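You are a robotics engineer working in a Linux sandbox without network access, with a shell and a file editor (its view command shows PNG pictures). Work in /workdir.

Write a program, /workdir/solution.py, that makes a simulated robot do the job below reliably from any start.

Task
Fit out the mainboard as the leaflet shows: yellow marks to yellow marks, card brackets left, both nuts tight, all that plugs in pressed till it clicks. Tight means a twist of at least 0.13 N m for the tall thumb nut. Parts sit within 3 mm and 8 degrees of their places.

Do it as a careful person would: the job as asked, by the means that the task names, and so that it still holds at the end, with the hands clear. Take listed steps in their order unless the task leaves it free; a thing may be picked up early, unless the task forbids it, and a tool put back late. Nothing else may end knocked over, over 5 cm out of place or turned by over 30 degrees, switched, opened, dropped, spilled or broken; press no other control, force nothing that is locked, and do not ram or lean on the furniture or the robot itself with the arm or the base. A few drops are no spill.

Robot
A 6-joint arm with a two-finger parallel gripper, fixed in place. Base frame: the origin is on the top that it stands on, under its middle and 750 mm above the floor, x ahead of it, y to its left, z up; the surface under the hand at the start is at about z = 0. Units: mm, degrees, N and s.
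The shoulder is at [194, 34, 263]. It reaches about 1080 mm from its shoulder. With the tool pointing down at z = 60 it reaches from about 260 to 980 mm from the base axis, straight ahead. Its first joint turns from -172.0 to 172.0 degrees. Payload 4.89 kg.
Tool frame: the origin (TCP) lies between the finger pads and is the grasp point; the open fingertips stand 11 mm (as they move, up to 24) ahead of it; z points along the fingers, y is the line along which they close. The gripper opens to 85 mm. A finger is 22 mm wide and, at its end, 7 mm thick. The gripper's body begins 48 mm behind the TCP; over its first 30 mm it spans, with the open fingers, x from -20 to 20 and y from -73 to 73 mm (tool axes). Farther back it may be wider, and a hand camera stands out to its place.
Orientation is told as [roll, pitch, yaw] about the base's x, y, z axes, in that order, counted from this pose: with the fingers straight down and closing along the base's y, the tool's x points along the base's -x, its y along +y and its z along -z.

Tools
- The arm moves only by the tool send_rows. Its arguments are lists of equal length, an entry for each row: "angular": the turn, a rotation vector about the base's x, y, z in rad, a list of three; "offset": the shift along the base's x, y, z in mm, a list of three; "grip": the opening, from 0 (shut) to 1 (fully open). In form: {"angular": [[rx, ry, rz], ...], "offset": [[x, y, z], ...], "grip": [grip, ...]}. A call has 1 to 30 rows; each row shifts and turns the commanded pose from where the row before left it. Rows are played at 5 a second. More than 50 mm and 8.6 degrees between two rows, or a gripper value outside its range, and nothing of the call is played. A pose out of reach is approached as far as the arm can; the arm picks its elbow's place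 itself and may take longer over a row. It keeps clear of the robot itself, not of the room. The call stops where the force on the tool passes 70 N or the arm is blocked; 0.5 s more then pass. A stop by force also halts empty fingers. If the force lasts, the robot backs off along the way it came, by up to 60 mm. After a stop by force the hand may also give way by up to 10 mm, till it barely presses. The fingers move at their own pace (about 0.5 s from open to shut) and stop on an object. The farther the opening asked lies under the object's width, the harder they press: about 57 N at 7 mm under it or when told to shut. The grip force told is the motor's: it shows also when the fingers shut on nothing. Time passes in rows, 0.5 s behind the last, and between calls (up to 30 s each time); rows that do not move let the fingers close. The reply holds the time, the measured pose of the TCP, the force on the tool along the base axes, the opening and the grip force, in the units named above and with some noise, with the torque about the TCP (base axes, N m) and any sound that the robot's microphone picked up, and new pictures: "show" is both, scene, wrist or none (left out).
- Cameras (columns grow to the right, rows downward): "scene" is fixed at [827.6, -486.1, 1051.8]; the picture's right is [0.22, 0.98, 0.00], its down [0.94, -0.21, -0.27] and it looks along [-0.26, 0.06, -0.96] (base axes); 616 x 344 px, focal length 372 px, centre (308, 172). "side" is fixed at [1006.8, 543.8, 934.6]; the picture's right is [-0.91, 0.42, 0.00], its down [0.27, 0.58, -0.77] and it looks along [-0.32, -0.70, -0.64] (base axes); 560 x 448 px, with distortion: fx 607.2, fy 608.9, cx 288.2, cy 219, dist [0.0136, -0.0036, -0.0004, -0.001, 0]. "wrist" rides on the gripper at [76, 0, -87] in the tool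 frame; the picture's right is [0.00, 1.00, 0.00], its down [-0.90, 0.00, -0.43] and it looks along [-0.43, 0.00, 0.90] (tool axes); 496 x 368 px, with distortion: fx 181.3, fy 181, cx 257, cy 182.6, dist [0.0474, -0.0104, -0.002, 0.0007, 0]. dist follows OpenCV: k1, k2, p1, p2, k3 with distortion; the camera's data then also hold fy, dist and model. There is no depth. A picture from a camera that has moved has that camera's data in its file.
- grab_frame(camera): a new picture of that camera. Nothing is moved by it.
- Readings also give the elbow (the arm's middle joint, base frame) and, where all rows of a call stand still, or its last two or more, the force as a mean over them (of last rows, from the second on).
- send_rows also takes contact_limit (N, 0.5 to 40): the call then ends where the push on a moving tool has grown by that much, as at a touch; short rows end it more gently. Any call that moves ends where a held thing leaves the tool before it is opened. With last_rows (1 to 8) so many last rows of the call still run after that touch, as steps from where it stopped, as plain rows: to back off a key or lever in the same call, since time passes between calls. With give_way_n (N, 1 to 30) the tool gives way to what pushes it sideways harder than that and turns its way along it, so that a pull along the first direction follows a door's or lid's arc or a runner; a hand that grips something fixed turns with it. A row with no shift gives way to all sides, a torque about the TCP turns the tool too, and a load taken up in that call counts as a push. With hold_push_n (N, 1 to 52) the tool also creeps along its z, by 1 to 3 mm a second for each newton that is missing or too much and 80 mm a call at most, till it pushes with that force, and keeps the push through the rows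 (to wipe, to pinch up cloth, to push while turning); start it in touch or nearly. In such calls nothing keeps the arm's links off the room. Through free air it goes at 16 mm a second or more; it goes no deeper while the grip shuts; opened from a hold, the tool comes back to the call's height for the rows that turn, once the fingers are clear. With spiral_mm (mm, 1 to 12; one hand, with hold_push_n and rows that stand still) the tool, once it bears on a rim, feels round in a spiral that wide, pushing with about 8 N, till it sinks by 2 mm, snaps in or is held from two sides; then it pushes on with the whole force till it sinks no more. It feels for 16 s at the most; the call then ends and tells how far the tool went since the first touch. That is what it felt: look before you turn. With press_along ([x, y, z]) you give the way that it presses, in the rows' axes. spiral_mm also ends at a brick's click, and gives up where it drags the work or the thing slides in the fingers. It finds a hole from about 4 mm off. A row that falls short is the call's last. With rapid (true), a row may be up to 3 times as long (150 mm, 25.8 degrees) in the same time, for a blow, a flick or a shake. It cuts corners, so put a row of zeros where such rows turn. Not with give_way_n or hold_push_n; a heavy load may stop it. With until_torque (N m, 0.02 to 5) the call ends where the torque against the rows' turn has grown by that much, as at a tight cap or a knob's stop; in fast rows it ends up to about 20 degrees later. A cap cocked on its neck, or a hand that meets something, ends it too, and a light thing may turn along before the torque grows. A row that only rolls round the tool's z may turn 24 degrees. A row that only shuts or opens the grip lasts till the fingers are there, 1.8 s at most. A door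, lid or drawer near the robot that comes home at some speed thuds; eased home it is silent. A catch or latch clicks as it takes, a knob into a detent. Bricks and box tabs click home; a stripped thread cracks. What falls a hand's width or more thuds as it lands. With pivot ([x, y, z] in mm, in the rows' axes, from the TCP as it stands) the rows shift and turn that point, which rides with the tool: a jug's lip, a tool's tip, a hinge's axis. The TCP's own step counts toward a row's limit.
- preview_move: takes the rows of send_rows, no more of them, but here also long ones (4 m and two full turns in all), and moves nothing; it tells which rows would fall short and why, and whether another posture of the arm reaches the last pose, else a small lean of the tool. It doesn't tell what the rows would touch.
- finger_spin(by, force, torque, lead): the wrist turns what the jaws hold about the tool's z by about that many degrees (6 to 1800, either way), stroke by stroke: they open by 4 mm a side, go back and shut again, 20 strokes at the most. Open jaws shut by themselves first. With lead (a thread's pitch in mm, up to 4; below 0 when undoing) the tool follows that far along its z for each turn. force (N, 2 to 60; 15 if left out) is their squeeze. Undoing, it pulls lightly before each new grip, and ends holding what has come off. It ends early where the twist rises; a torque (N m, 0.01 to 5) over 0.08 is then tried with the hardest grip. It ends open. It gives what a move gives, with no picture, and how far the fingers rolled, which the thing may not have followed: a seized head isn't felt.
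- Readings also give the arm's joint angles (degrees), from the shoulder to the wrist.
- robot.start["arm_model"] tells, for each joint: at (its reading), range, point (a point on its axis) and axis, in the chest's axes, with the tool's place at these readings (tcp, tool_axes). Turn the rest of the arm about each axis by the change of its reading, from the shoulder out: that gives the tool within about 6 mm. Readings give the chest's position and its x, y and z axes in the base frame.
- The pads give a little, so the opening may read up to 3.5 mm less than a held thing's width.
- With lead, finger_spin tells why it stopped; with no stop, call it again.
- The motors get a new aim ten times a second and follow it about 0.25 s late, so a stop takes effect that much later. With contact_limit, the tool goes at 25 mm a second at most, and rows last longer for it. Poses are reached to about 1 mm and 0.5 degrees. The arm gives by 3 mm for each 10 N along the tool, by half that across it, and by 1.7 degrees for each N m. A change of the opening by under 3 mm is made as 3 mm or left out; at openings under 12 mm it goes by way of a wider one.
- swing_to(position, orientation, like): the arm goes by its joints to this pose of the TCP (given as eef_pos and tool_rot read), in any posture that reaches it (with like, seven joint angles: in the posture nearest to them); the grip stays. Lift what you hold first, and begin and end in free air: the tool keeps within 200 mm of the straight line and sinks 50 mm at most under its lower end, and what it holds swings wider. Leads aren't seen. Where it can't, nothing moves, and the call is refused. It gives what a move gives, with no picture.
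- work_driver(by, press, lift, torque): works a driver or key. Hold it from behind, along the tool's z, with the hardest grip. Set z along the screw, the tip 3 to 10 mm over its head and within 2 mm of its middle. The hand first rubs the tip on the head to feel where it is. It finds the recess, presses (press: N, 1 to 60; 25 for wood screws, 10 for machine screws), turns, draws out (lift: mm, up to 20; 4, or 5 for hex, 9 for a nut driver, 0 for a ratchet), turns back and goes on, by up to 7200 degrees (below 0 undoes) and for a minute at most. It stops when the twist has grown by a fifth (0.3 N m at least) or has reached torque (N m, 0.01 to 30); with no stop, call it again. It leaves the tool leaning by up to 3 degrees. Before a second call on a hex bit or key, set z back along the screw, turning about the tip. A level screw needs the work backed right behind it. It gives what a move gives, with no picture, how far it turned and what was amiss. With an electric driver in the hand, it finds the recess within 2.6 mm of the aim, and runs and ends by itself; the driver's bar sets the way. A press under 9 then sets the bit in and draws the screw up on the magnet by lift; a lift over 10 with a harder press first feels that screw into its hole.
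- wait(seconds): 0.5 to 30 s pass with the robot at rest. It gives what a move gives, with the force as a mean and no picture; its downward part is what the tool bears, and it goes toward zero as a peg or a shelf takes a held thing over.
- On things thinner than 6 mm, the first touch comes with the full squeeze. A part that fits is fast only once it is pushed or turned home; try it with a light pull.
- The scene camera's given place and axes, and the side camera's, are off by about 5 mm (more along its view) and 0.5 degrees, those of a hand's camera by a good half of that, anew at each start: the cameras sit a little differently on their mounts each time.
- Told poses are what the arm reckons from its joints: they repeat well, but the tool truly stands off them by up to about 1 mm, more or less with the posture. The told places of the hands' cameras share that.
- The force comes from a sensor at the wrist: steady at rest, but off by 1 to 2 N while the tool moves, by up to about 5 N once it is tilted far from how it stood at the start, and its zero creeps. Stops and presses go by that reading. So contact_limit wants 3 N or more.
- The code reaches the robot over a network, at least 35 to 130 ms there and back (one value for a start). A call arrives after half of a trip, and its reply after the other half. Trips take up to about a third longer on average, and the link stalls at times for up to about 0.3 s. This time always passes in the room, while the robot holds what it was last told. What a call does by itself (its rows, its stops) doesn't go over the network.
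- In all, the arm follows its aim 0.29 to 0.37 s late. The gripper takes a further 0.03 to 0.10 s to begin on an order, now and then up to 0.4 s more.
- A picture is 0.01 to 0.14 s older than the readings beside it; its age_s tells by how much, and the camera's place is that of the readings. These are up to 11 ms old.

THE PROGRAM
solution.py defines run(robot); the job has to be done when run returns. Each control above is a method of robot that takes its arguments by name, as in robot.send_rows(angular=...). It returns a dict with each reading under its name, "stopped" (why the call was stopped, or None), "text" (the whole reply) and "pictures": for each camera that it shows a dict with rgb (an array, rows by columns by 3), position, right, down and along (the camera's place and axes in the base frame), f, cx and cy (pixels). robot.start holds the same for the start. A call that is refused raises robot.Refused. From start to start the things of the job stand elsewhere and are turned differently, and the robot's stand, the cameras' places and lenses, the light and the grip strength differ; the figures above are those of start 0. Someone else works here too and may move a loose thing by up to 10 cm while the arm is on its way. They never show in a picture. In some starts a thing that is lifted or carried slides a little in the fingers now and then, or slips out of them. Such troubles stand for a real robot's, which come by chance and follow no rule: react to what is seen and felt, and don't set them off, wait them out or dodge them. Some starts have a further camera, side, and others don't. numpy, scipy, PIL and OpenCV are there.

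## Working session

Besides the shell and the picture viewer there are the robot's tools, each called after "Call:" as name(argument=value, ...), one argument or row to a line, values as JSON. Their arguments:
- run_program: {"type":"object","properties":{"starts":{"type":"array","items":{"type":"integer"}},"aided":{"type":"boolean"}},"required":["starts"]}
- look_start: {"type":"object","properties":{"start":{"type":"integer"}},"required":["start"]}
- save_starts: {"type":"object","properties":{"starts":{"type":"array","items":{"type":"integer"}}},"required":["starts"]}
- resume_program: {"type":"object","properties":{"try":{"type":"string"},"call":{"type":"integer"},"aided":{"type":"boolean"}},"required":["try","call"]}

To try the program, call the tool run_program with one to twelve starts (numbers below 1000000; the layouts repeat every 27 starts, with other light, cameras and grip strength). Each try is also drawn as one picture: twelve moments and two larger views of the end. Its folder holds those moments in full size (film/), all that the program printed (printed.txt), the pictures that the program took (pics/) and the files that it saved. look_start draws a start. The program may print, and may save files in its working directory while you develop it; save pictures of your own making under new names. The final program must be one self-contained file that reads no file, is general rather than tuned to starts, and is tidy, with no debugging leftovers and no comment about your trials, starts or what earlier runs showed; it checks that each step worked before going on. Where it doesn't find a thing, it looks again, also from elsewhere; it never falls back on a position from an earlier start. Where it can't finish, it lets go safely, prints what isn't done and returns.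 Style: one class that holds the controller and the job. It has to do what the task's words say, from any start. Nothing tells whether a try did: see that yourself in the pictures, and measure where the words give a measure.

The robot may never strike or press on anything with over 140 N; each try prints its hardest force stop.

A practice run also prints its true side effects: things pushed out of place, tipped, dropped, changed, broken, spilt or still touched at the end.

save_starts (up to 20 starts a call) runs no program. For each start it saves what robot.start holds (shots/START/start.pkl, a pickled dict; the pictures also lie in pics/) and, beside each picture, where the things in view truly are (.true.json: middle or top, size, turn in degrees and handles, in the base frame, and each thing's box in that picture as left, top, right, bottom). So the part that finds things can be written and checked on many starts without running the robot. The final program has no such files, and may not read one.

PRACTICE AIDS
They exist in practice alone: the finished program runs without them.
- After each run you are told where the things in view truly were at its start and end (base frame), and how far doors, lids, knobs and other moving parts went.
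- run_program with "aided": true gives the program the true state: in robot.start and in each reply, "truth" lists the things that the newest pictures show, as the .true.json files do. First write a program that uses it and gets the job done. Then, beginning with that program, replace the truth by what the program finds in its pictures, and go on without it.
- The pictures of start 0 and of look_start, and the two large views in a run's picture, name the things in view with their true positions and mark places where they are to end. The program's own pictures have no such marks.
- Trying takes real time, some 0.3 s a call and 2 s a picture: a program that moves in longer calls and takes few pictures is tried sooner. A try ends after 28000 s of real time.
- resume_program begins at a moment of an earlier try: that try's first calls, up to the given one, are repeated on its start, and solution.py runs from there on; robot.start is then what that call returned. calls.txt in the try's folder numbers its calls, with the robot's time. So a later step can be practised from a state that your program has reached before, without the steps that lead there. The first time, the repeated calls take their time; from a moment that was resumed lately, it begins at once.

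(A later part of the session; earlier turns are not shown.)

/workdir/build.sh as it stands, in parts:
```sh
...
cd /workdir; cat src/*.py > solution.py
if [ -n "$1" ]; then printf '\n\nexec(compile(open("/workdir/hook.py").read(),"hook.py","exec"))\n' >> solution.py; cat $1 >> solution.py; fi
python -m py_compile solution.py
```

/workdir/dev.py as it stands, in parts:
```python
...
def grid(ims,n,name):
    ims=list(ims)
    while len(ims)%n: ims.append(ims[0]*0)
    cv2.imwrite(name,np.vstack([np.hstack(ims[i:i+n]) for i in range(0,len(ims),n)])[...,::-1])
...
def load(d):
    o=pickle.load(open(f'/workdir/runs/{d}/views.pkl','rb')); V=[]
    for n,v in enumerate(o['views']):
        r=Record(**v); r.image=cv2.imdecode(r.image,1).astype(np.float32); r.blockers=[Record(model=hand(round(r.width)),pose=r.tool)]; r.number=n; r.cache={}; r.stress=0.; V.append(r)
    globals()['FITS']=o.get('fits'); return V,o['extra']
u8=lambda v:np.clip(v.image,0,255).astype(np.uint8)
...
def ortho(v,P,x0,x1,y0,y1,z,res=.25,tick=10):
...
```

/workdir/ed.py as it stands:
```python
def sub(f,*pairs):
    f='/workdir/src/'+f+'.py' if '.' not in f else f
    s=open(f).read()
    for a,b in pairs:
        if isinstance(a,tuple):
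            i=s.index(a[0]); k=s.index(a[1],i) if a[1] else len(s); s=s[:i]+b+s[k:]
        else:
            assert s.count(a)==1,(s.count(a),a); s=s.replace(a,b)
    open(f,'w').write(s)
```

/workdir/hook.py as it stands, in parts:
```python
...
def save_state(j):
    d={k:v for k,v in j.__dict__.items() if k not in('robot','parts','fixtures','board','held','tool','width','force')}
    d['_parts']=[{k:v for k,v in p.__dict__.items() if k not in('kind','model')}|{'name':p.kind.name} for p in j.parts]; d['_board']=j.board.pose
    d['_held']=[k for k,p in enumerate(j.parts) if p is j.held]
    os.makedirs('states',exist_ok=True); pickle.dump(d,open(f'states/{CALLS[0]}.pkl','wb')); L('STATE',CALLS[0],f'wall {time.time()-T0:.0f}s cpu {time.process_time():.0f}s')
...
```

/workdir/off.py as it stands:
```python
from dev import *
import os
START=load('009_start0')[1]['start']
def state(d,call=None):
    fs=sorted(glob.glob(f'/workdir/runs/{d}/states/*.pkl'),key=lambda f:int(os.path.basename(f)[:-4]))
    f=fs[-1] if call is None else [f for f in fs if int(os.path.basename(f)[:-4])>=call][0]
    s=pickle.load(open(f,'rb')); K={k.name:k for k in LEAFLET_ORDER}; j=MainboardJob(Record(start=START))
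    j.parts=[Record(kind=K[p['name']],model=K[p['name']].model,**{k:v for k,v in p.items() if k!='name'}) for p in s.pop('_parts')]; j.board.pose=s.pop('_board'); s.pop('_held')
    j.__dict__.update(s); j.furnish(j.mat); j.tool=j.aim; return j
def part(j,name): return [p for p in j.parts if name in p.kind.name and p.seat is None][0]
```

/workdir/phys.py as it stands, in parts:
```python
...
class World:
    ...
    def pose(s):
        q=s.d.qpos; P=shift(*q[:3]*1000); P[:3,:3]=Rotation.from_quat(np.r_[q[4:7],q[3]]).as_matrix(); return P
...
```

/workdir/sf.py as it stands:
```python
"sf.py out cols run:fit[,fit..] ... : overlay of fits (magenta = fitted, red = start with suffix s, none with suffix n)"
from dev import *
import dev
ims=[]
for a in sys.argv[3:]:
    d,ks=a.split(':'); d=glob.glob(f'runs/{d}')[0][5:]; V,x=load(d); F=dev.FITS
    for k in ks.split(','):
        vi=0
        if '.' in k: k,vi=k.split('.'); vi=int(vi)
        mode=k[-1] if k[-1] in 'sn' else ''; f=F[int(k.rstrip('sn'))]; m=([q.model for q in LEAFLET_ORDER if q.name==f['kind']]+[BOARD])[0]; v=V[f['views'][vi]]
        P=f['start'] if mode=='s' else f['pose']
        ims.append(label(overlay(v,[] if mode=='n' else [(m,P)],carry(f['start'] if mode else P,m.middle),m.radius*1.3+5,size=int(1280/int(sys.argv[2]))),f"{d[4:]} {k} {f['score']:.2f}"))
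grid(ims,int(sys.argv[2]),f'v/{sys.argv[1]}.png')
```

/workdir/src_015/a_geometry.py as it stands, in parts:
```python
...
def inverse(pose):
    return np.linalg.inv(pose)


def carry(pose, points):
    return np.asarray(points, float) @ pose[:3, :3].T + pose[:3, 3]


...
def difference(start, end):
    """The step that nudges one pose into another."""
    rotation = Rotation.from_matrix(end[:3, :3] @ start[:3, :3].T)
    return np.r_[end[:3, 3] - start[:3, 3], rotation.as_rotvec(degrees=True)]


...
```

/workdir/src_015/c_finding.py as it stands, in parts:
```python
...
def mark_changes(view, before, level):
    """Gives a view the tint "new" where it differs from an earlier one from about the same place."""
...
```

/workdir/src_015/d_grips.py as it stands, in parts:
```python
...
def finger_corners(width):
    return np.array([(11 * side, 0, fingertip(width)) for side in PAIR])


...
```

```bash
cd /workdir && python - <<'E'
from ed import sub
sub('/workdir/hook.py',("'tool','width','force')}\n","'tool','width','force','board_pictures')}\n"))
E
python lg.py '015_start7' 'stick' 1 | head -120
```

```text
##### 015_start7
45 ===== memory stick
47 < plan_for cpu 41
47 > pick memory stick at [242.8 45.1 25.8] lean 0 tilt 0 w 6.8 area 341 room 34.0
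48 #60 memory stick v [43] s0.78 n215 m0.86 e0.50 c0.88 [0,-0.2,0,0,0,0] lean 0.1
53 FORCED DROP memory stick [-31. 48. 76.]
54 SETBACK the held thing left the tool
56 > find_again memory stick
58 #61 memory stick v [44] s0.69 n312 m0.59 e0.31 c0.39 [-0.2,-2.5,-0.8,-13.0,-5.4,-6.0] lean 14.1
58 #62 memory stick v [45,44] s0.69 n538 m0.17 e0.26 c02 [0.9,0,1.3,0.4,0.3,0] lean 0.5
58 #63 memory stick v [45,44] s0.52 n654 m0.14 e0.21 c01 [-0.4,-4.1,2.6,-2.5,0,-0.2] lean 2.6
58 #64 memory stick v [44,45] s0.67 n549 m0.22 e0.26 c06 [0.7,-0.2,1.3,0.5,0.1,0] lean 0.6
58 #65 memory stick v [44,45] s0.53 n667 m0.17 e0.15 c02 [-1.2,-0.1,1.2,-1.6,0.1,0.2] lean 1.7
58 #66 memory stick v [44,45] s0.81 n615 m0.83 e0.45 c0.80 [8.5,0.3,-8.9,51.3,-51.4,78.9] lean 66.1
58 > inspect memory stick at [20.1 46.3 25.5] lean 66
63 #67 memory stick v [46,47,48,49] s0.79 n1515 m0.83 e0.46 c0.84 [0,0,0.6,-0.4,0,0.1] lean 65.7
63 < inspect 0.8 lean 66 TE [0.6 0.4 0.8] tilt 65 yaw 90 (est 90)
63 < plan_for cpu 77
63 > pick memory stick at [20.1 46.3 26.2] lean 66 tilt 24 ROUGH w 28.5 area 44 room 2.5
64 #68 memory stick v [51] s0.85 n271 m0.91 e0.55 c0.86 [0.3,0.4,0.1,0,0.1,0] lean 65.6
67 {} -> stopped in row 3: the held thing left the tool [1.7 94.4 33.5] [65.4 0.1 -0.2] F [-0.1,1.4,-1.2] w 0
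67 SETBACK stopped in row 3: the held thing left the tool
69 > find_again memory stick
71 #69 memory stick v [52] s0.65 n304 m0.58 e0.30 c0.41 [0.6,-2.5,-1.3,-13.0,-3.5,-3.9] lean 13.5
71 #70 memory stick v [53,52] s0.68 n536 m0.17 e0.26 c02 [-0.2,-0.1,1.4,0,0.3,-0.1] lean 0.4
71 #71 memory stick v [53,52] s0.54 n658 m0.15 e0.22 c00 [-0.9,-4.1,3.0,-2.5,0,-0.3] lean 2.6
71 #72 memory stick v [52,53] s0.68 n551 m0.18 e0.25 c03 [0.5,-0.4,1.8,0.7,0,0] lean 0.7
71 #73 memory stick v [52,53] s0.51 n662 m0.17 e0.15 c02 [-1.1,-0.2,1.2,-1.7,1.1,0.6] lean 2.1
71 #74 memory stick v [52,53] s0.82 n629 m0.84 e0.44 c0.82 [7.8,1.9,-9.4,50.5,-46.8,83.9] lean 62.0
71 > inspect memory stick at [24.2 47. 25.] lean 62
76 #75 memory stick v [54,55,56,57] s0.78 n1534 m0.82 e0.45 c0.83 [0,0,0.7,-0.8,0,0] lean 61.2
76 < inspect 0.8 lean 61 TE [0.2 0.3 0.3] tilt 61 yaw 94.0 (est 94)
76 < plan_for cpu 118
76 > pick memory stick at [24.2 47. 25.7] lean 61 tilt 29 ROUGH w 28.5 area 44 room 1.1
77 #76 memory stick v [59] s0.83 n286 m0.88 e0.52 c0.81 [0.3,0.8,0,0,-0.1,0] lean 61.2
79 SETBACK the grip has the wrong width
81 > find_again memory stick
83 #77 memory stick v [60] s0.68 n306 m0.59 e0.30 c0.39 [0.4,-2.4,-1.2,-12.5,-6.4,-7.2] lean 14.1
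83 #78 memory stick v [61,60] s0.67 n546 m0.20 e0.26 c04 [0,0.1,2.4,0.3,0.5,-0.1] lean 0.6
83 #79 memory stick v [61,60] s0.53 n553 m0.18 e0.18 c02 [-0.2,1.4,0.9,-7.4,0.8,0] lean 7.5
83 #80 memory stick v [60,61] s0.68 n545 m0.18 e0.23 c02 [0.5,-0.3,2.3,1.0,0.3,0] lean 1.1
83 #81 memory stick v [60,61] s0.56 n609 m0.18 e0.20 c03 [-0.2,-1.9,-0.4,6.6,-0.7,-0.1] lean 6.7
83 #82 memory stick v [60,61] s0.82 n610 m0.83 e0.43 c0.82 [13.4,4.2,-8.7,50.5,-44.5,86.1] lean 60.3
83 > inspect memory stick at [26.5 46.4 25.7] lean 60
88 #83 memory stick v [62,63,64,65] s0.79 n1578 m0.83 e0.45 c0.82 [0,-0.1,0.6,-1.2,-0.3,0.1] lean 59.1
88 < inspect 0.8 lean 59 TE [0.7 0.1 0.5] tilt 60 yaw 96.0 (est 96)
88 < plan_for cpu 157
88 > shove memory stick
90 {cl: 5} [511.4,-307.5,54.7] F [-2.8,-0.9,-0.9] w 0
91 {cl: 12} -> TOUCH [522.5,-311.6,56.4] F [-1.8,0,1.5] w 0
93 > inspect memory stick at [24.2 39.9 28.1] lean 59
98 #84 memory stick v [67,68,69,70] s0.79 n1580 m0.82 e0.43 c0.82 [-3.3,0.2,-2.5,1.9,0.2,-2.1] lean 61.1
98 < inspect 0.8 lean 61 TE [0.6 0. 0.4] tilt 61 yaw 94.0 (est 94)
98 < plan_for cpu 170
98 > pick memory stick at [24.5 43.3 25.5] lean 61 tilt 29 ROUGH w 28.5 area 44 room 0.9
99 #85 memory stick v [72] s0.84 n268 m0.91 e0.55 c0.86 [0.4,0.6,0,0,0,0] lean 61.1
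101 SETBACK the grip has the wrong width
103 > find_again memory stick
105 #86 memory stick v [73] s0.69 n306 m0.60 e0.29 c0.41 [-0.4,-2.7,-1.3,-13.3,-4.0,-4.5] lean 14.0
105 #87 memory stick v [74,73] s0.70 n539 m0.18 e0.27 c02 [0.3,0.1,1.6,0.2,0.3,-0.1] lean 0.5
105 #88 memory stick v [74,73] s0.52 n648 m0.14 e0.21 c01 [-0.5,-4.1,2.6,-2.2,0.5,-0.4] lean 2.3
105 #89 memory stick v [73,74] s0.69 n546 m0.16 e0.23 c01 [0.4,-0.1,1.7,0.8,0.6,0.2] lean 1.1
105 #90 memory stick v [73,74] s0.51 n663 m0.17 e0.15 c02 [-1.3,0.2,1.0,-1.2,1.8,1.2] lean 2.2
105 #91 memory stick v [73,74] s0.80 n617 m0.83 e0.45 c0.83 [13.1,2.5,-9.7,55.7,-48.1,84.9] lean 66.0
105 > inspect memory stick at [27.3 41.7 24.7] lean 66
110 #92 memory stick v [75,76,77,78] s0.79 n1525 m0.84 e0.46 c0.85 [0,-0.1,0.3,-0.4,-0.1,0] lean 65.5
110 < inspect 0.8 lean 66 TE [0 0.3 -0.] tilt 65 yaw 96.0 (est 96)
110 < plan_for cpu 213
110 > pick memory stick at [27.2 41.7 25.] lean 66 tilt 28 ROUGH w 28.5 area 16 room 1.1
111 #93 memory stick v [80] s0.81 n292 m0.89 e0.53 c0.86 [0.1,0.3,0,0,-0.2,0.1] lean 65.5
114 > set_down at [197.7 -10. 3.4] lean 90 w 29.2
115 inhand 94 memory stick v [81] s0.74 n234 [0.4,0,0.4,-0.2,-0.8,-0.6] lean 89.8
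117 {cl: 3.5} -> TOUCH [57.8 256.0 -13.7] [90. -0.3 0.5] F [-2.1,0.7,-0.4] w 29.2
119 > inspect memory stick at [180.1 -10. 4.] lean 90
122 #95 memory stick v [82,83,84] s0.81 n697 m0.86 e0.49 c0.86 [-0.7,0,-0.8,0.3,0.5,0] lean 90.4
122 < inspect 0.8 lean 90 TE [0. -0.6 0.8] tilt 90 yaw -175.0 (est -80)
122 < plan_for cpu 217
122 > pick memory stick at [180.1 -9.3 3.1] lean 90 tilt 36 w 35.5 area 6 room 0.9
123 #96 memory stick v [85] s0.85 n256 m0.90 e0.53 c0.85 [0.9,0.1,0,-0.2,-0.2,-0.1] lean 90.2
126 > set_down at [162.2 -10. 66.5] lean 90 w 36.0
128 inhand 97 memory stick v [86] s0.78 n224 [0,0,-1.8,-0.1,-0.5,0] lean 90.2
130 {cl: 3.5} -> TOUCH [629.6,-169.4,89.6] F [-8.3,0.8,0.5] w 28.8
132 > inspect memory stick at [180.1 -10.4 66.5] lean 90 K
135 #98 memory stick v [87,88,89] s0.34 n798 m0.21 e09 c05 [0.2,-2.6,2.0,-0.4,0.6,-1.0] lean 90.5
135 #99 memory stick v [87,88,89] s0.24 n602 m0.23 e06 c0.34 [-10.8,-3.2,-17.2,68.5,77.5,-66.4] lean 95.4
135 #100 memory stick v [87,88,89] s0.29 n818 m0.23 e08 c0.18 [-9.9,10.8,10.9,-6.2,-2.3,-105.7] lean 16.6
135 < inspect 00
135 SETBACK it did not stay where it was put
136 > find_again memory stick
138 #101 memory stick v [90] s0.66 n315 m0.58 e0.29 c0.41 [-0.1,-2.6,-1.3,-13.2,-3.3,-3.7] lean 13.6
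138 #102 memory stick v [91,90] s0.71 n546 m0.17 e0.27 c02 [0.8,-0.1,1.7,0.4,0.4,-0.1] lean 0.6
138 #103 memory stick v [91,90] s0.50 n663 m0.15 e0.20 c00 [-0.3,-3.9,3.1,-2.5,0.6,0] lean 2.6
138 #104 memory stick v [90,91] s0.71 n551 m0.17 e0.25 c02 [0.3,-0.3,1.4,0.8,0.6,0.2] lean 1.1
138 #105 memory stick v [90,91] s0.47 n634 m0.15 e0.14 c00 [-1.3,2.3,-2.1,-1.9,1.3,0.3] lean 2.3
138 #106 memory stick v [90,91] s0.63 n446 m0.69 e0.33 c0.84 [-16.1,15.6,-24.0,-73.6,-60.6,-70] lean 87.6
138 > inspect memory stick at [162.9 63.5 10.4] lean 88
141 #107 memory stick v [92,93,94] s0.71 n785 m0.75 e0.40 c0.80 [0.5,3.2,-6.0,-3.7,-4.0,-1.5] lean 90.8
141 < inspect 0.7 lean 91 TE [0.2 0.3 -0.4] tilt 90 yaw 174.0 (est 27)
141 < plan_for cpu 300
141 > pick memory stick at [166.2 62.9 4.3] lean 91 tilt 15 ROUGH w 28.5 area 16 room 4.5
142 #108 memory stick v [95] s0.81 n262 m0.85 e0.51 c0.78 [0.1,0.3,0,0,0,-0.7] lean 90.8
145 > set_down at [197.7 -10. 3.4] lean 90 w 28.8
146 inhand 109 memory stick v [96] s0.82 n160 [-1.0,0,-0.7,0,0.5,0] lean 90
148 {cl: 3.5} -> TOUCH [607.3,-172.9,36.1] F [1.7,0.5,1.1] w 28.8
150 > inspect memory stick at [180.2 -9.8 3.6] lean 90
153 #110 memory stick v [97,98,99] s0.84 n755 m0.89 e0.50 c0.89 [0.6,0,-0.1,-0.5,-0.2,0] lean 89.7
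153 < inspect 0.8 lean 90 TE [-0.1 0.2 0.5] tilt 90 yaw -175.0 (est 140)
153 SETBACK the memory stick could not be fitted: it did not stay where it was put
154 Traceback (most recent call last):
 File "solution.py",line 2176,in run
 save_state(j); save_views()
 ~~~~~~~~~~^^^
 File "hook.py",line 96,in save_state
_pickle.PicklingError: Can't pickle <class '<run_path>.Solid'>: import of module '<run_path>' failed
```

```bash
cd /workdir && python lg.py '015_start2' 'proc' 1 | head -70;  python lg.py '015_start9' 'switch' 1 | head -60
```

```text
##### 015_start2
45 ===== processor
47 < plan_for cpu 47
47 > pick processor at [-329. -115.2 21.1] lean 3 tilt 12 w 37.5 area 14 room 6.8
48 #66 processor v [43] s0.69 n328 m0.68 e0.33 c0.69 [0.5,0.1,0,0,0,0] lean 3.0
53 FORCED DROP processor [-203. -34. 56.]
54 SETBACK the held thing left the tool
56 > find_again processor
58 #67 processor v [44,45] s0.51 n501 m0.39 e0.33 c0.20 [1.3,1.0,1.8,11.6,-4.3,-1.3] lean 12.4
58 #68 processor v [45,44] s0.46 n275 m0.17 e0.16 c02 [6.4,-2.1,-9.2,179.7,-2.6,-5.6] lean 176.4
58 #69 processor v [45] s0.49 n84 m0.24 e0.30 c08 [12.4,-5.1,-7.8,4.6,9.1,172.3] lean 6.8
58 #70 processor v [45,44] s0.35 n569 m0.30 e0.16 c0.18 [-2.0,-4.3,20.7,0.5,2.0,-3.3] lean 2.1
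58 #71 processor v [45,44] s0.34 n573 m0.29 e0.17 c0.14 [2.4,14.4,19.8,1.6,3.9,-91.1] lean 3.8
58 #72 processor v [45] s0.50 n76 m0.15 e0.20 c00 [12.0,-1.5,-8.0,6.1,-179.0,-3.0] lean 177.9
58 #73 processor v [45,44] s0.58 n359 m0.26 e0.16 c09 [4.0,9.6,7.4,-0.2,8.4,177.5] lean 5.5
58 > inspect processor at [0.8 54.5 23.5] lean 12
63 #74 processor v [46,47,48,49] s0.44 n1295 m0.40 e0.25 c0.23 [-1.2,-0.2,-3.6,29.8,36.3,-173.5] lean 18.9
63 #75 processor v [46,47,48,49] s0.81 n393 m0.40 e0.49 c0.21 [-1.0,-0.8,-1.5,-1.9,0.2,-0.1] lean 2.0
63 #76 processor v [46,47,48,49] s0.82 n175 m0.43 e0.45 c0.23 [1.4,0.5,-12.3,21.0,-20.6,-4.3] lean 21.4
63 < inspect 00
63 > inspect processor at [-121.9 19.1 39.5] lean 2
68 #77 processor v [51,52,53,54] s0.29 n1472 m0.26 e0.14 c0.17 [0.5,-0.3,-2.3,-3.4,-5.0,1.3] lean 4.2
68 #78 processor v [51,52,53,54] s0.30 n1599 m0.26 e0.14 c0.16 [0.9,-0.2,-1.1,-4.0,-4.2,-90.2] lean 5.3
68 #79 processor v [51,52,53,54] s0.36 n1409 m0.30 e0.15 c0.18 [0.6,9.6,-2.0,34.6,-65.2,78.2] lean 46.4
68 < inspect 00
68 #80 processor v [45,44] s0.44 n208 m0.35 e0.23 c0.16 [-0.1,23.6,-11.1,-101.9,-116.7,-45.9] lean 121.2
68 #81 processor v [45] s0.68 n113 m0.34 e0.18 c0.16 [-20.6,10.2,38.9,-145.6,11.3,101.4] lean 132.4
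68 #82 processor v [45,44] s0.60 n160 m0.42 e0.29 c0.22 [0,5.9,-3.2,23.6,84.9,144.2] lean 61.3
68 > inspect processor at [-111.7 17.1 22.5] lean 61
73 #83 processor v [56,57,58,59] s0.43 n669 m0.25 e0.21 c08 [-1.0,2.7,1.9,9.2,2.8,-1.4] lean 51.9
73 #84 processor v [56,57,58,59] s0.26 n268 m0.23 e05 c0.32 [6.8,0.4,3.1,-0.8,1.2,-56.4] lean 1.4
73 #85 processor v [56,57,58,59] s0.54 n580 m0.29 e0.34 c0.11 [-1.1,1.9,1.1,131.1,-11.5,-25.2] lean 133.1
73 < inspect 00
77 #86 processor v [64,63,61] s0.28 n899 m0.16 e0.12 c01 [4.9,-3.4,1.2,1.2,-0.4,5.6] lean 1.3
77 #87 processor v [62] s0.52 n351 m0.56 e0.26 c0.68 [1.4,-2.4,1.9,4.3,-2.4,-1.4] lean 5.0
77 #88 processor v [64,61,63] s0.64 n868 m0.70 e0.34 c0.83 [2.3,1.0,8.9,-39.2,6.7,153.6] lean 28.6
77 > inspect processor at [-246.5 -66.9 11.1] lean 29
80 #89 processor v [65,66,67] s0.67 n1187 m0.70 e0.35 c0.78 [-0.1,0,0,-0.2,-0.8,0] lean 29.5
80 < inspect 0.7 lean 29 TE [0. 0.7 -0.] tilt 30 yaw 158.0 (est 158)
80 < plan_for cpu 217
80 > pick processor at [-246.5 -66.7 11.1] lean 29 tilt 26 w 37.5 area 35 room 0
81 #90 processor v [68] s0.63 n299 m0.69 e0.38 c0.74 [0.3,0,0,0,-0.2,0.6] lean 29.7
85 inhand 91 processor v [69] s0.53 n266 [0.2,0.5,-0.1,-0.6,0,0] lean 0.7
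89 < line_up [0.1 0.2 5.7] [-0.3 0.1 0.4]
90 touch [-0.2 0.2 1.1] [-0.3 0.1 0.3] F [-1.0,-1.9,1.4] w 37.6
92 > press_home seat z 25.4 top+tip 53.55
94 touch [490,-400.3,53.8] F [0,0.2,1.2] w 0
95 < press_home height 0.3 cl False
96 #94 processor v [70] s0.67 n374 m0.70 e0.43 c0.62 [-0.1,0,-0.2,0.3,-0.3,0.1] lean 0.4
96 < sits True cl False TE [-0.4 0.1 0.4] tilt 0 yaw 90 (est 90)
96 < make_sure HOME TE [-0.3 0.2 0.4] tilt 0 yaw 90 (est 90)
96 Traceback (most recent call last):
 File "solution.py",line 2176,in run
 save_state(j); save_views()
 ~~~~~~~~~~^^^
 File "hook.py",line 96,in save_state
_pickle.PicklingError: Can't pickle <class '<run_path>.Solid'>: import of module '<run_path>' failed

##### 015_start9
42 ===== power switch
44 < plan_for cpu 30
44 > pick power switch at [434.4 -146.7 6.6] lean 92 tilt 47 w 16.0 area 108 room 0.9
45 #67 power switch v [40] s0.68 n124 m0.67 e0.28 c0.73 [1.0,-0.6,0,0,0,-0.1] lean 92.2
48 > set_down at [390. -140. 0.4] lean 0 w 16.0
49 {} [685.1,10.5,75.3] F [0.3,-0.3,1.9] w 24.8 ,HEARD: 'thud'
50 FORCED DROP power switch [390. -140. 55.]
51 SETBACK the held thing left the tool
53 > find_again power switch
55 #68 power switch v [41] s0.32 n91 m0.15 e09 c00 [-0.8,-4.3,0,6.3,-3.7,-0.7] lean 7.4
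55 #69 power switch v [41,42] s0.46 n189 m0.15 e0.17 c00 [0.3,0.7,0.5,4.9,-4.0,2.5] lean 6.4
55 #70 power switch v [41,42] s0.38 n134 m0.29 e0.11 c0.17 [-3.0,-7.8,3.9,-169.4,44.3,0.8] lean 175.1
55 #71 power switch v [42,41] s0.19 n176 m0.12 e05 c01 [-1.9,-8.5,-7.5,88.3,90.1,-50.1] lean 118.9
55 #72 power switch v [41,42] s0.29 n137 m0.20 e08 c08 [6.1,-6.4,-10.3,-23.5,97.7,16.1] lean 100
55 #73 power switch v [42] s0.34 n82 m0.25 e0.11 c08 [-1.9,6.7,-11.9,15.1,111.6,110.7] lean 88.9
55 #74 power switch v [42] s0.34 n83 m0.27 e0.15 c0.11 [3.2,8.0,10.4,46.5,-48.6,-80.9] lean 61.1
55 #75 power switch v [41,42] s0.48 n102 m0.34 e0.12 c0.16 [-7.5,-3.8,-8.2,-147.0,-2.2,103.1] lean 109.9
55 #76 power switch v [41] s0.44 n80 m0.27 e0.12 c0.10 [-1.9,-0.4,-0.8,73.0,65.4,71.0] lean 89.7
55 #77 power switch v [42,41] s0.33 n130 m0.24 e09 c09 [2.6,-5.4,-8.8,84.2,-81.1,-55.4] lean 109.6
55 #78 power switch v [42,41] s0.28 n159 m0.20 e08 c09 [7.9,1.0,-1.0,82.3,-84.6,-56.0] lean 110.4
55 > inspect power switch at [86.1 -112.6 19.3] lean 110
60 #79 power switch v [43,44,45,46] s0.27 n542 m0.22 e09 c0.16 [0.7,0.3,-2.0,2.9,1.3,-3.9] lean 108.5
60 #80 power switch v [43,44,45,46] s0.39 n307 m0.34 e0.17 c0.25 [-1.5,7.9,-7.9,-2.0,104.8,-4.2] lean 104.9
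60 #81 power switch v [43,44,45,46] s0.42 n335 m0.39 e0.19 c0.34 [3.1,17.3,-6.7,34.5,-74.9,-85.5] lean 69.2
60 < inspect 00
60 #82 power switch v [41,42] s0.46 n93 m0.29 e0.15 c0.11 [-0.8,-11.0,-8.4,109.9,109.1,-5.0] lean 165.1
60 #83 power switch v [42,41] s0.26 n128 m0.18 e0.11 c03 [7.9,-15.0,-15.9,-19.7,130.3,41.7] lean 143.9
60 #84 power switch v [41,42] s0.31 n107 m0.24 e09 c0.15 [6.8,-11.4,-7.7,-57.3,46.5,54.2] lean 91.4
64 #85 power switch v [50,49] s0.46 n275 m0.15 e0.17 c00 [-1.6,4.2,-0.5,9.2,12.4,-178.6] lean 9.9
64 #86 power switch v [50] s0.36 n185 m0.29 e0.11 c0.23 [3.3,-1.4,-0.1,-6.1,-3.8,-179.3] lean 4.6
64 #87 power switch v [51,48,50] s0.65 n452 m0.66 e0.29 c0.78 [2.1,-0.1,-2.7,122.8,8.2,-125.4] lean 88.8
64 > inspect power switch at [389.9 -121.6 8.] lean 89
67 #88 power switch v [52,53,54] s0.62 n584 m0.65 e0.31 c0.76 [0,0.1,0.2,0,-2.3,-0.7] lean 91.2
67 < inspect 0.6 lean 91 TE [1. -0.9 -0.1] tilt 90 yaw -174.0 (est 30)
67 < plan_for cpu 72
67 > pick power switch at [390. -121.6 8.2] lean 91 tilt 43 w 14.0 area 52 room 3.1
68 #89 power switch v [55] s0.68 n102 m0.63 e0.24 c0.67 [-0.6,0.4,0,0,0,0] lean 91.2
71 > set_down at [390. -135. 0.3] lean 0 w 14.0
72 inhand 90 power switch v [56] s0.52 n77 [0,0,-0.4,0.2,-0.3,0] lean 0.4
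74 {cl: 3.5} -> TOUCH [702.9,3.3,32.2] F [0,-1.3,2.4] w 14.0
76 > inspect power switch at [389.7 -135.7 10.9] lean 0 K
79 #91 power switch v [57,58,59] s0.63 n591 m0.66 e0.35 c0.68 [-1.0,-0.3,0.1,0.3,0.9,-0.9] lean 1.0
79 < inspect 0.6 lean 1 TE [1. -0.3 0.1] tilt 0 yaw 30 (est -151)
79 < plan_for cpu 74
79 > pick power switch at [389.4 -134.6 11.] lean 1 tilt 1 w 14.0 area 176 room 14.9
80 #92 power switch v [60] s0.67 n146 m0.67 e0.34 c0.66 [-0.1,0,0,0,0,-0.1] lean 1.0
85 inhand 93 power switch v [61] s0.50 n106 [0,0.1,0.1,-0.2,0,0] lean 0.3
88 < line_up [0.4 -0.2 8.5] [-0.2 0.1 0.2]
89 touch [0.6 0.4 5.1] [0 0. 0.2] F [0.3,-0.4,-0.6] w 14.0
90 {push: 8.8,sp: 3} -> SANK [0.5 0.4 2.5] [-0.2 -1.1 0.2] F [0.8,-0.3,1.1] w 14.0
91 {push: 27.8} [0.7 0.4 -0.3] [0 -0.9 0.3] F [-6.9,4.5,28.6] w 14.0 HEARD: 'snap'
94 < make_sure HOME TE [0 -0.6 0.] tilt 0 yaw -90 (est 90)
94 Traceback (most recent call last):
 File "solution.py",line 2176,in run
 save_state(j); save_views()
 ~~~~~~~~~~^^^
 File "hook.py",line 96,in save_state
_pickle.PicklingError: Can't pickle <class '<run_path>.Solid'>: import of module '<run_path>' failed
```

```bash
cd /workdir && export OMP_NUM_THREADS=1 && python - <<'E'
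from off import *
ims=[]
for d,a,b in (('015_start2',41,44),('015_start2',42,45),('015_start9',38,41),('015_start7',41,44)):
    V,x=load(d); print(difference(V[a].tool,V[b].tool).round(2))
    c=mark_changes(V[b],V[a],V[b].board[2,3]).cache['new']; ims+=[u8(V[b]),np.uint8(np.dstack([c]*3)*255)]
grid(ims,4,'v/ch.png')
E
```

```text
[0.8 0.8 0.6 0.  0.3 0. ]
[ 0.2  0.3 -0.4  0.1  0.4 -0.1]
[ 0.3  0.1  0.7  0.  -0.   0.2]
[-0.1 -0.1  0.5 -0.2  0.3 -0.2]
```

View /workdir/v/ch.png

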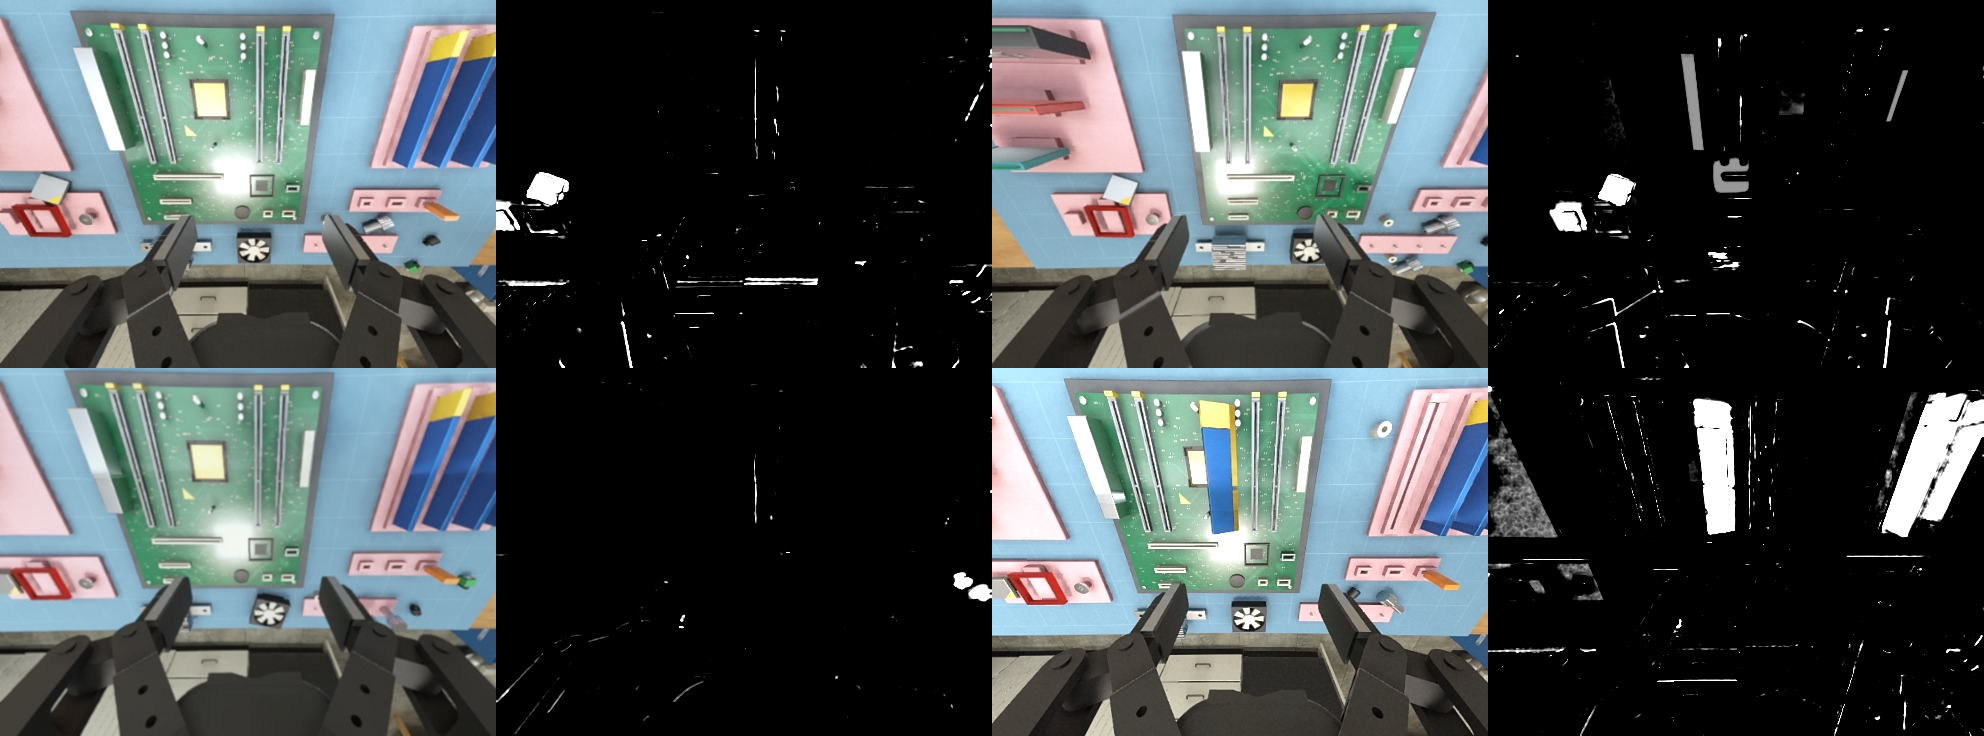

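```bash
cd /workdir && export OMP_NUM_THREADS=1 && python sf.py a 3 015_start7:68,76,93,96,97,97n && grep -n "^\[12[2-9]\|^\[13[0-2]" runs/015_start7/log.txt | cut -c1-260
```

```text
296:[122 481s]     {} -> None [528.6, -94.8, 93.9] F [0.9, -0.3, -1.0] T [0.04, 0.1, 0.01] w 85.2 {"joints allow a turn about the tool's z of": [20.0, -320.0]}
297:[122 481s]      search 95 memory stick v [82, 83, 84] score 0.81 seen 697 merit 0.86 e0.49 c0.86 [-0.73, -0.01, -0.84, 0.33, 0.54, 0.07] lean 90.4
298:[122 481s] < inspect 0.86 lean 90 TRUE-EST [ 0.  -0.6  0.8] tilt 90 yaw -175.0 (est -80)
299:[122 481s] < plan_for cpu 217
300:[122 481s] > pick memory stick at [180.1  -9.3   3.1] lean 90 tilt 36 w 35.5 area 6 room 0.9
301:[123 488s]     {} -> None [611.9, -169.3, 67.2] F [-5.3, 0.9, -0.6] T [-0.15, -0.57, 0.12] w 65.2 {"joints allow a turn about the tool's z of": [10.0, -330.0]}
302:[123 488s]      search 96 memory stick v [85] score 0.85 seen 256 merit 0.90 e0.53 c0.85 [0.9, 0.1, -0.05, -0.2, -0.26, -0.15] lean 90.2
303:[124 491s]     {'contact_limit': 6} -> None [612.0, -169.3, 32.6] F [-5.1, 0.8, 0.0] T [-0.13, -0.57, 0.11] w 43.2 {"joints allow a turn about the tool's z of": [10.0, -330.0]}
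304:[125 493s]     {} -> None [612.0, -169.3, 32.6] F [-5.8, 0.9, 0.2] T [-0.14, -0.65, 0.13] w 36.0 {'mean force': [-5.41, 0.86, 0.3], "joints allow a turn about the tool's z of": [10.0, -330.0]}
305:[126 494s]     {} -> None [611.9, -169.2, 67.4] F [-5.4, 0.7, -1.6] T [-0.15, -0.5, 0.07] w 36.0 {"joints allow a turn about the tool's z of": [10.0, -330.0]}
306:[126 494s] < pick w 36.0 of 35.5 TRUE-EST [-0.9  0.3 34.9] tilt 90 yaw -69.0 (est -137)
307:[126 494s] > set_down at [162.2 -10.   66.5] lean 90 w 36.0
308:[127 501s]     {} -> None [629.2, -169.7, 178.6] F [-8.9, 1.6, -0.4] T [-0.21, -0.71, 0.22] w 36.0 {"joints allow a turn about the tool's z of": [180.0, -160.0]}
309:[128 503s]     {} -> None [629.2, -169.6, 98.5] F [-9.1, 1.8, -0.6] T [-0.2, -0.73, 0.24] w 36.0 {"joints allow a turn about the tool's z of": [180.0, -160.0]}
310:[128 503s]      inhand 97 memory stick v [86] score 0.78 seen 224  [0.07, 0.07, -1.85, -0.12, -0.55, -0.01] lean 90.2
311:[129 505s]     {} -> None [629.4, -169.4, 89.6] F [-8.3, 1.0, 2.3] T [-0.14, -0.61, 0.11] w 29.2 {"joints allow a turn about the tool's z of": [180.0, -160.0]}
312:[130 506s]     {'contact_limit': 3.5} -> stopped in row 3: the force on the tool changed by as much as was asked; the commanded pose now lies on the row's line, as far along as the tool got [629.6, -169.4, 89.6] F [-8.3, 0.8, 0.5] T [-0.16, -0.59, 0.14] w 
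313:[130 506s] > release  w 28.8
314:[131 507s]     {} -> None [629.6, -169.4, 89.6] F [-8.3, 0.9, -0.4] T [-0.13, -0.63, 0.16] w 43.9 {'mean force': [-8.33, 0.71, -0.21], "joints allow a turn about the tool's z of": [180.0, -160.0]}
315:[132 509s]     {} -> None [628.9, -169.3, 124.6] F [-8.7, 1.2, -0.7] T [-0.16, -0.62, 0.16] w 43.9 {"joints allow a turn about the tool's z of": [180.0, -160.0]}
316:[132 509s] > inspect memory stick at [180.1 -10.4  66.5] lean 90 known True
```

View /workdir/v/a.png

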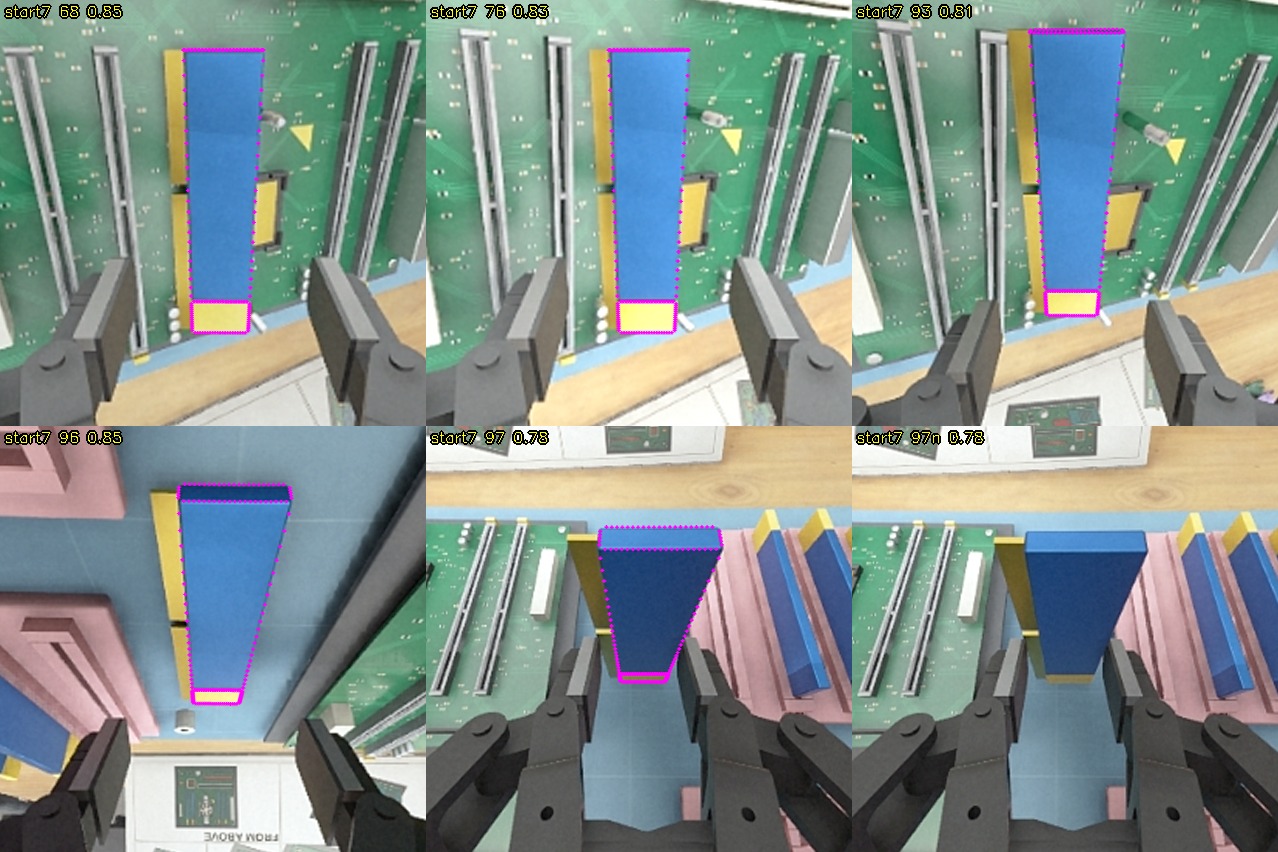

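```bash
cd /workdir && export OMP_NUM_THREADS=1 && python - <<'E'
from off import *
import dev
V,x=load('015_start7'); F=dev.FITS
ims=[]
for k,vi in ((95,0),(95,1),(67,1)):
    f=F[k]; v=V[f['views'][vi]]; P=f['pose']
    Q=P@np.array([[0,0,1,0],[1,0,0,0],[0,1,0,0],[0,0,0,1.]])  # x=stick y, y=stick z, z=stick x
    s=np.sign(carry(inverse(P),v.pose[:3,3])[0])
    ims.append(ortho(v,Q,-75,75,-5,15,.7*s,.125,5))
grid(ims,1,'v/a.png')
f=F[97]; v=V[f['views'][0]]; G=inverse(f['pose'])@v.tool; print(carry(G,finger_corners(35.5)).round(1))
E
```

```text
[[-1.7 -3.3 17.7]
 [11.1 14.6 17.7]]
```

View /workdir/v/a.png

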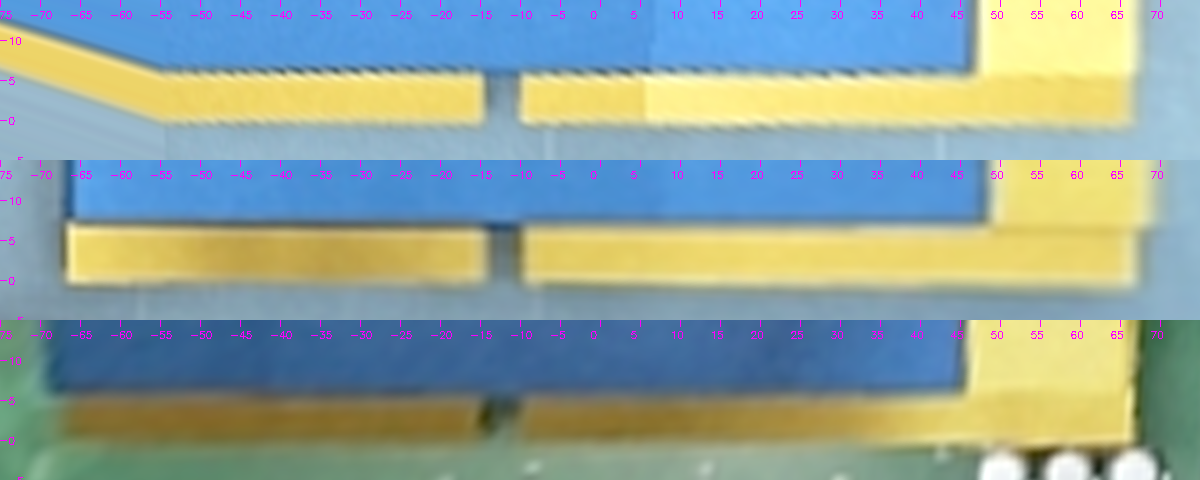

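```bash
cd /workdir && grep "^\[6[4-7] \|^\[7[7-9] \|^\[99 \|^\[10[01] \|^\[11[1-4] \|^\[14[2-5] " runs/015_start7/log.txt | sed 's/{"joints.*//; s/{.mean force.*//' | cut -c1-220
```

```text
[64 214s]     {} -> None [547.1, -306.1, 91.9] F [-0.2, 1.8, -0.4] T [-0.25, -0.03, 0.09] w 58.3 
[64 214s]      search 68 memory stick v [51] score 0.85 seen 271 merit 0.91 e0.55 c0.86 [0.33, 0.46, 0.12, -0.05, 0.16, -0.06] lean 65.6
[65 217s]     {'contact_limit': 6} -> None [547.7, -322.2, 56.3] F [-0.6, 1.2, -0.5] T [-0.19, -0.07, 0.11] w 36.4 
[66 219s]     {} -> None [547.6, -322.3, 56.6] F [-0.7, 0.6, 0.5] T [-0.27, -0.1, 0.14] w 28.8 
[67 220s]     {} -> stopped in row 3: the held thing left the tool; the commanded pose is now the measured one REL [ 1.72 94.49 33.51] [65.4  0.1 -0.2] F [-0.1, 1.4, -1.2] T [-0.26, -0.01, 0.08] w 0.0 
[67 220s] SETBACK stopped in row 3: the held thing left the tool; the commanded pose is now the measured one
[67 220s] > let_go held memory stick w 0.0
[77 284s]     {} -> None [544.5, -297.2, 90.7] F [0.0, 1.3, -0.6] T [-0.21, 0.01, 0.07] w 54.8 
[77 284s]      search 76 memory stick v [59] score 0.83 seen 286 merit 0.88 e0.52 c0.81 [0.32, 0.83, 0.01, -0.0, -0.12, 0.05] lean 61.2
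[78 288s]     {'contact_limit': 6} -> None [546.1, -316.0, 55.1] F [0.0, 2.1, -1.0] T [-0.36, -0.02, 0.06] w 32.9 
[79 289s]     {} -> None [547.2, -316.3, 61.1] F [-1.9, 1.1, 12.1] T [-0.51, -0.26, 0.11] w 0.0 
[79 289s] SETBACK the grip has the wrong width
[79 289s] > let_go held memory stick w 0.0
[99 389s]     {} -> None [547.7, -296.3, 90.3] F [-0.2, 1.5, -0.2] T [-0.19, -0.02, 0.09] w 54.8 
[99 389s]      search 85 memory stick v [72] score 0.84 seen 268 merit 0.91 e0.55 c0.86 [0.47, 0.62, -0.04, 0.01, 0.01, -0.07] lean 61.1
[100 392s]     {'contact_limit': 6} -> None [550.1, -315.4, 55.4] F [-0.3, 1.7, -1.0] T [-0.41, -0.07, 0.11] w 32.9 
[101 394s]     {} -> None [550.6, -314.9, 57.6] F [0.0, 3.0, 5.2] T [-0.4, 0.09, 0.09] w 0.0 
[101 394s] SETBACK the grip has the wrong width
[101 394s] > let_go held memory stick w 0.0
[111 460s]     {} -> None [538.8, -300.2, 91.8] F [-1.6, 1.9, -1.1] T [-0.34, -0.17, 0.22] w 54.4 
[111 460s]      search 93 memory stick v [80] score 0.81 seen 292 merit 0.89 e0.53 c0.86 [0.15, 0.38, 0.06, -0.04, -0.24, 0.19] lean 65.5
[112 463s]     {'contact_limit': 6} -> None [541.7, -316.8, 56.2] F [-2.0, 2.3, -0.1] T [-0.29, -0.18, 0.23] w 32.4 
[113 464s]     {} -> None [541.7, -316.7, 56.7] F [-1.6, 1.8, 1.2] T [-0.3, -0.16, 0.25] w 29.2 
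[114 466s]     {} -> None REL [  4.03 101.27  35.02] [65.2  4.5  6.4] F [-1.8, 1.7, -2.0] T [-0.32, -0.17, 0.21] w 29.2 
[114 466s] < pick w 29.2 of 29.2 TRUE-EST [-0.2 -0.1 35.9] tilt 62 yaw 97.0 (est 97)
[114 466s] > set_down at [197.7 -10.    3.4] lean 90 w 29.2
[142 590s]     {} -> None [532.8, -178.3, 71.5] F [-1.0, 0.3, -1.2] T [-0.09, -0.12, 0.05] w 58.8 
[142 590s]      search 108 memory stick v [95] score 0.81 seen 262 merit 0.85 e0.51 c0.78 [0.1, 0.36, -0.01, -0.01, -0.08, -0.78] lean 90.8
[143 593s]     {'contact_limit': 6} -> None [532.7, -179.5, 36.2] F [-1.9, 0.3, -1.2] T [-0.08, -0.23, 0.06] w 36.8 
[144 594s]     {} -> None [532.8, -179.5, 36.1] F [-2.1, -0.1, -1.0] T [-0.01, -0.26, 0.03] w 28.8 
[145 596s]     {} -> None [532.7, -179.4, 71.7] F [-1.7, 0.3, -1.5] T [-0.06, -0.18, 0.03] w 28.8 
[145 596s] < pick w 28.8 of 28.8 TRUE-EST [ 0.1 -0.1 34.6] tilt 90 yaw 92.0 (est 28)
[145 596s] > set_down at [197.7 -10.    3.4] lean 90 w 28.8
```

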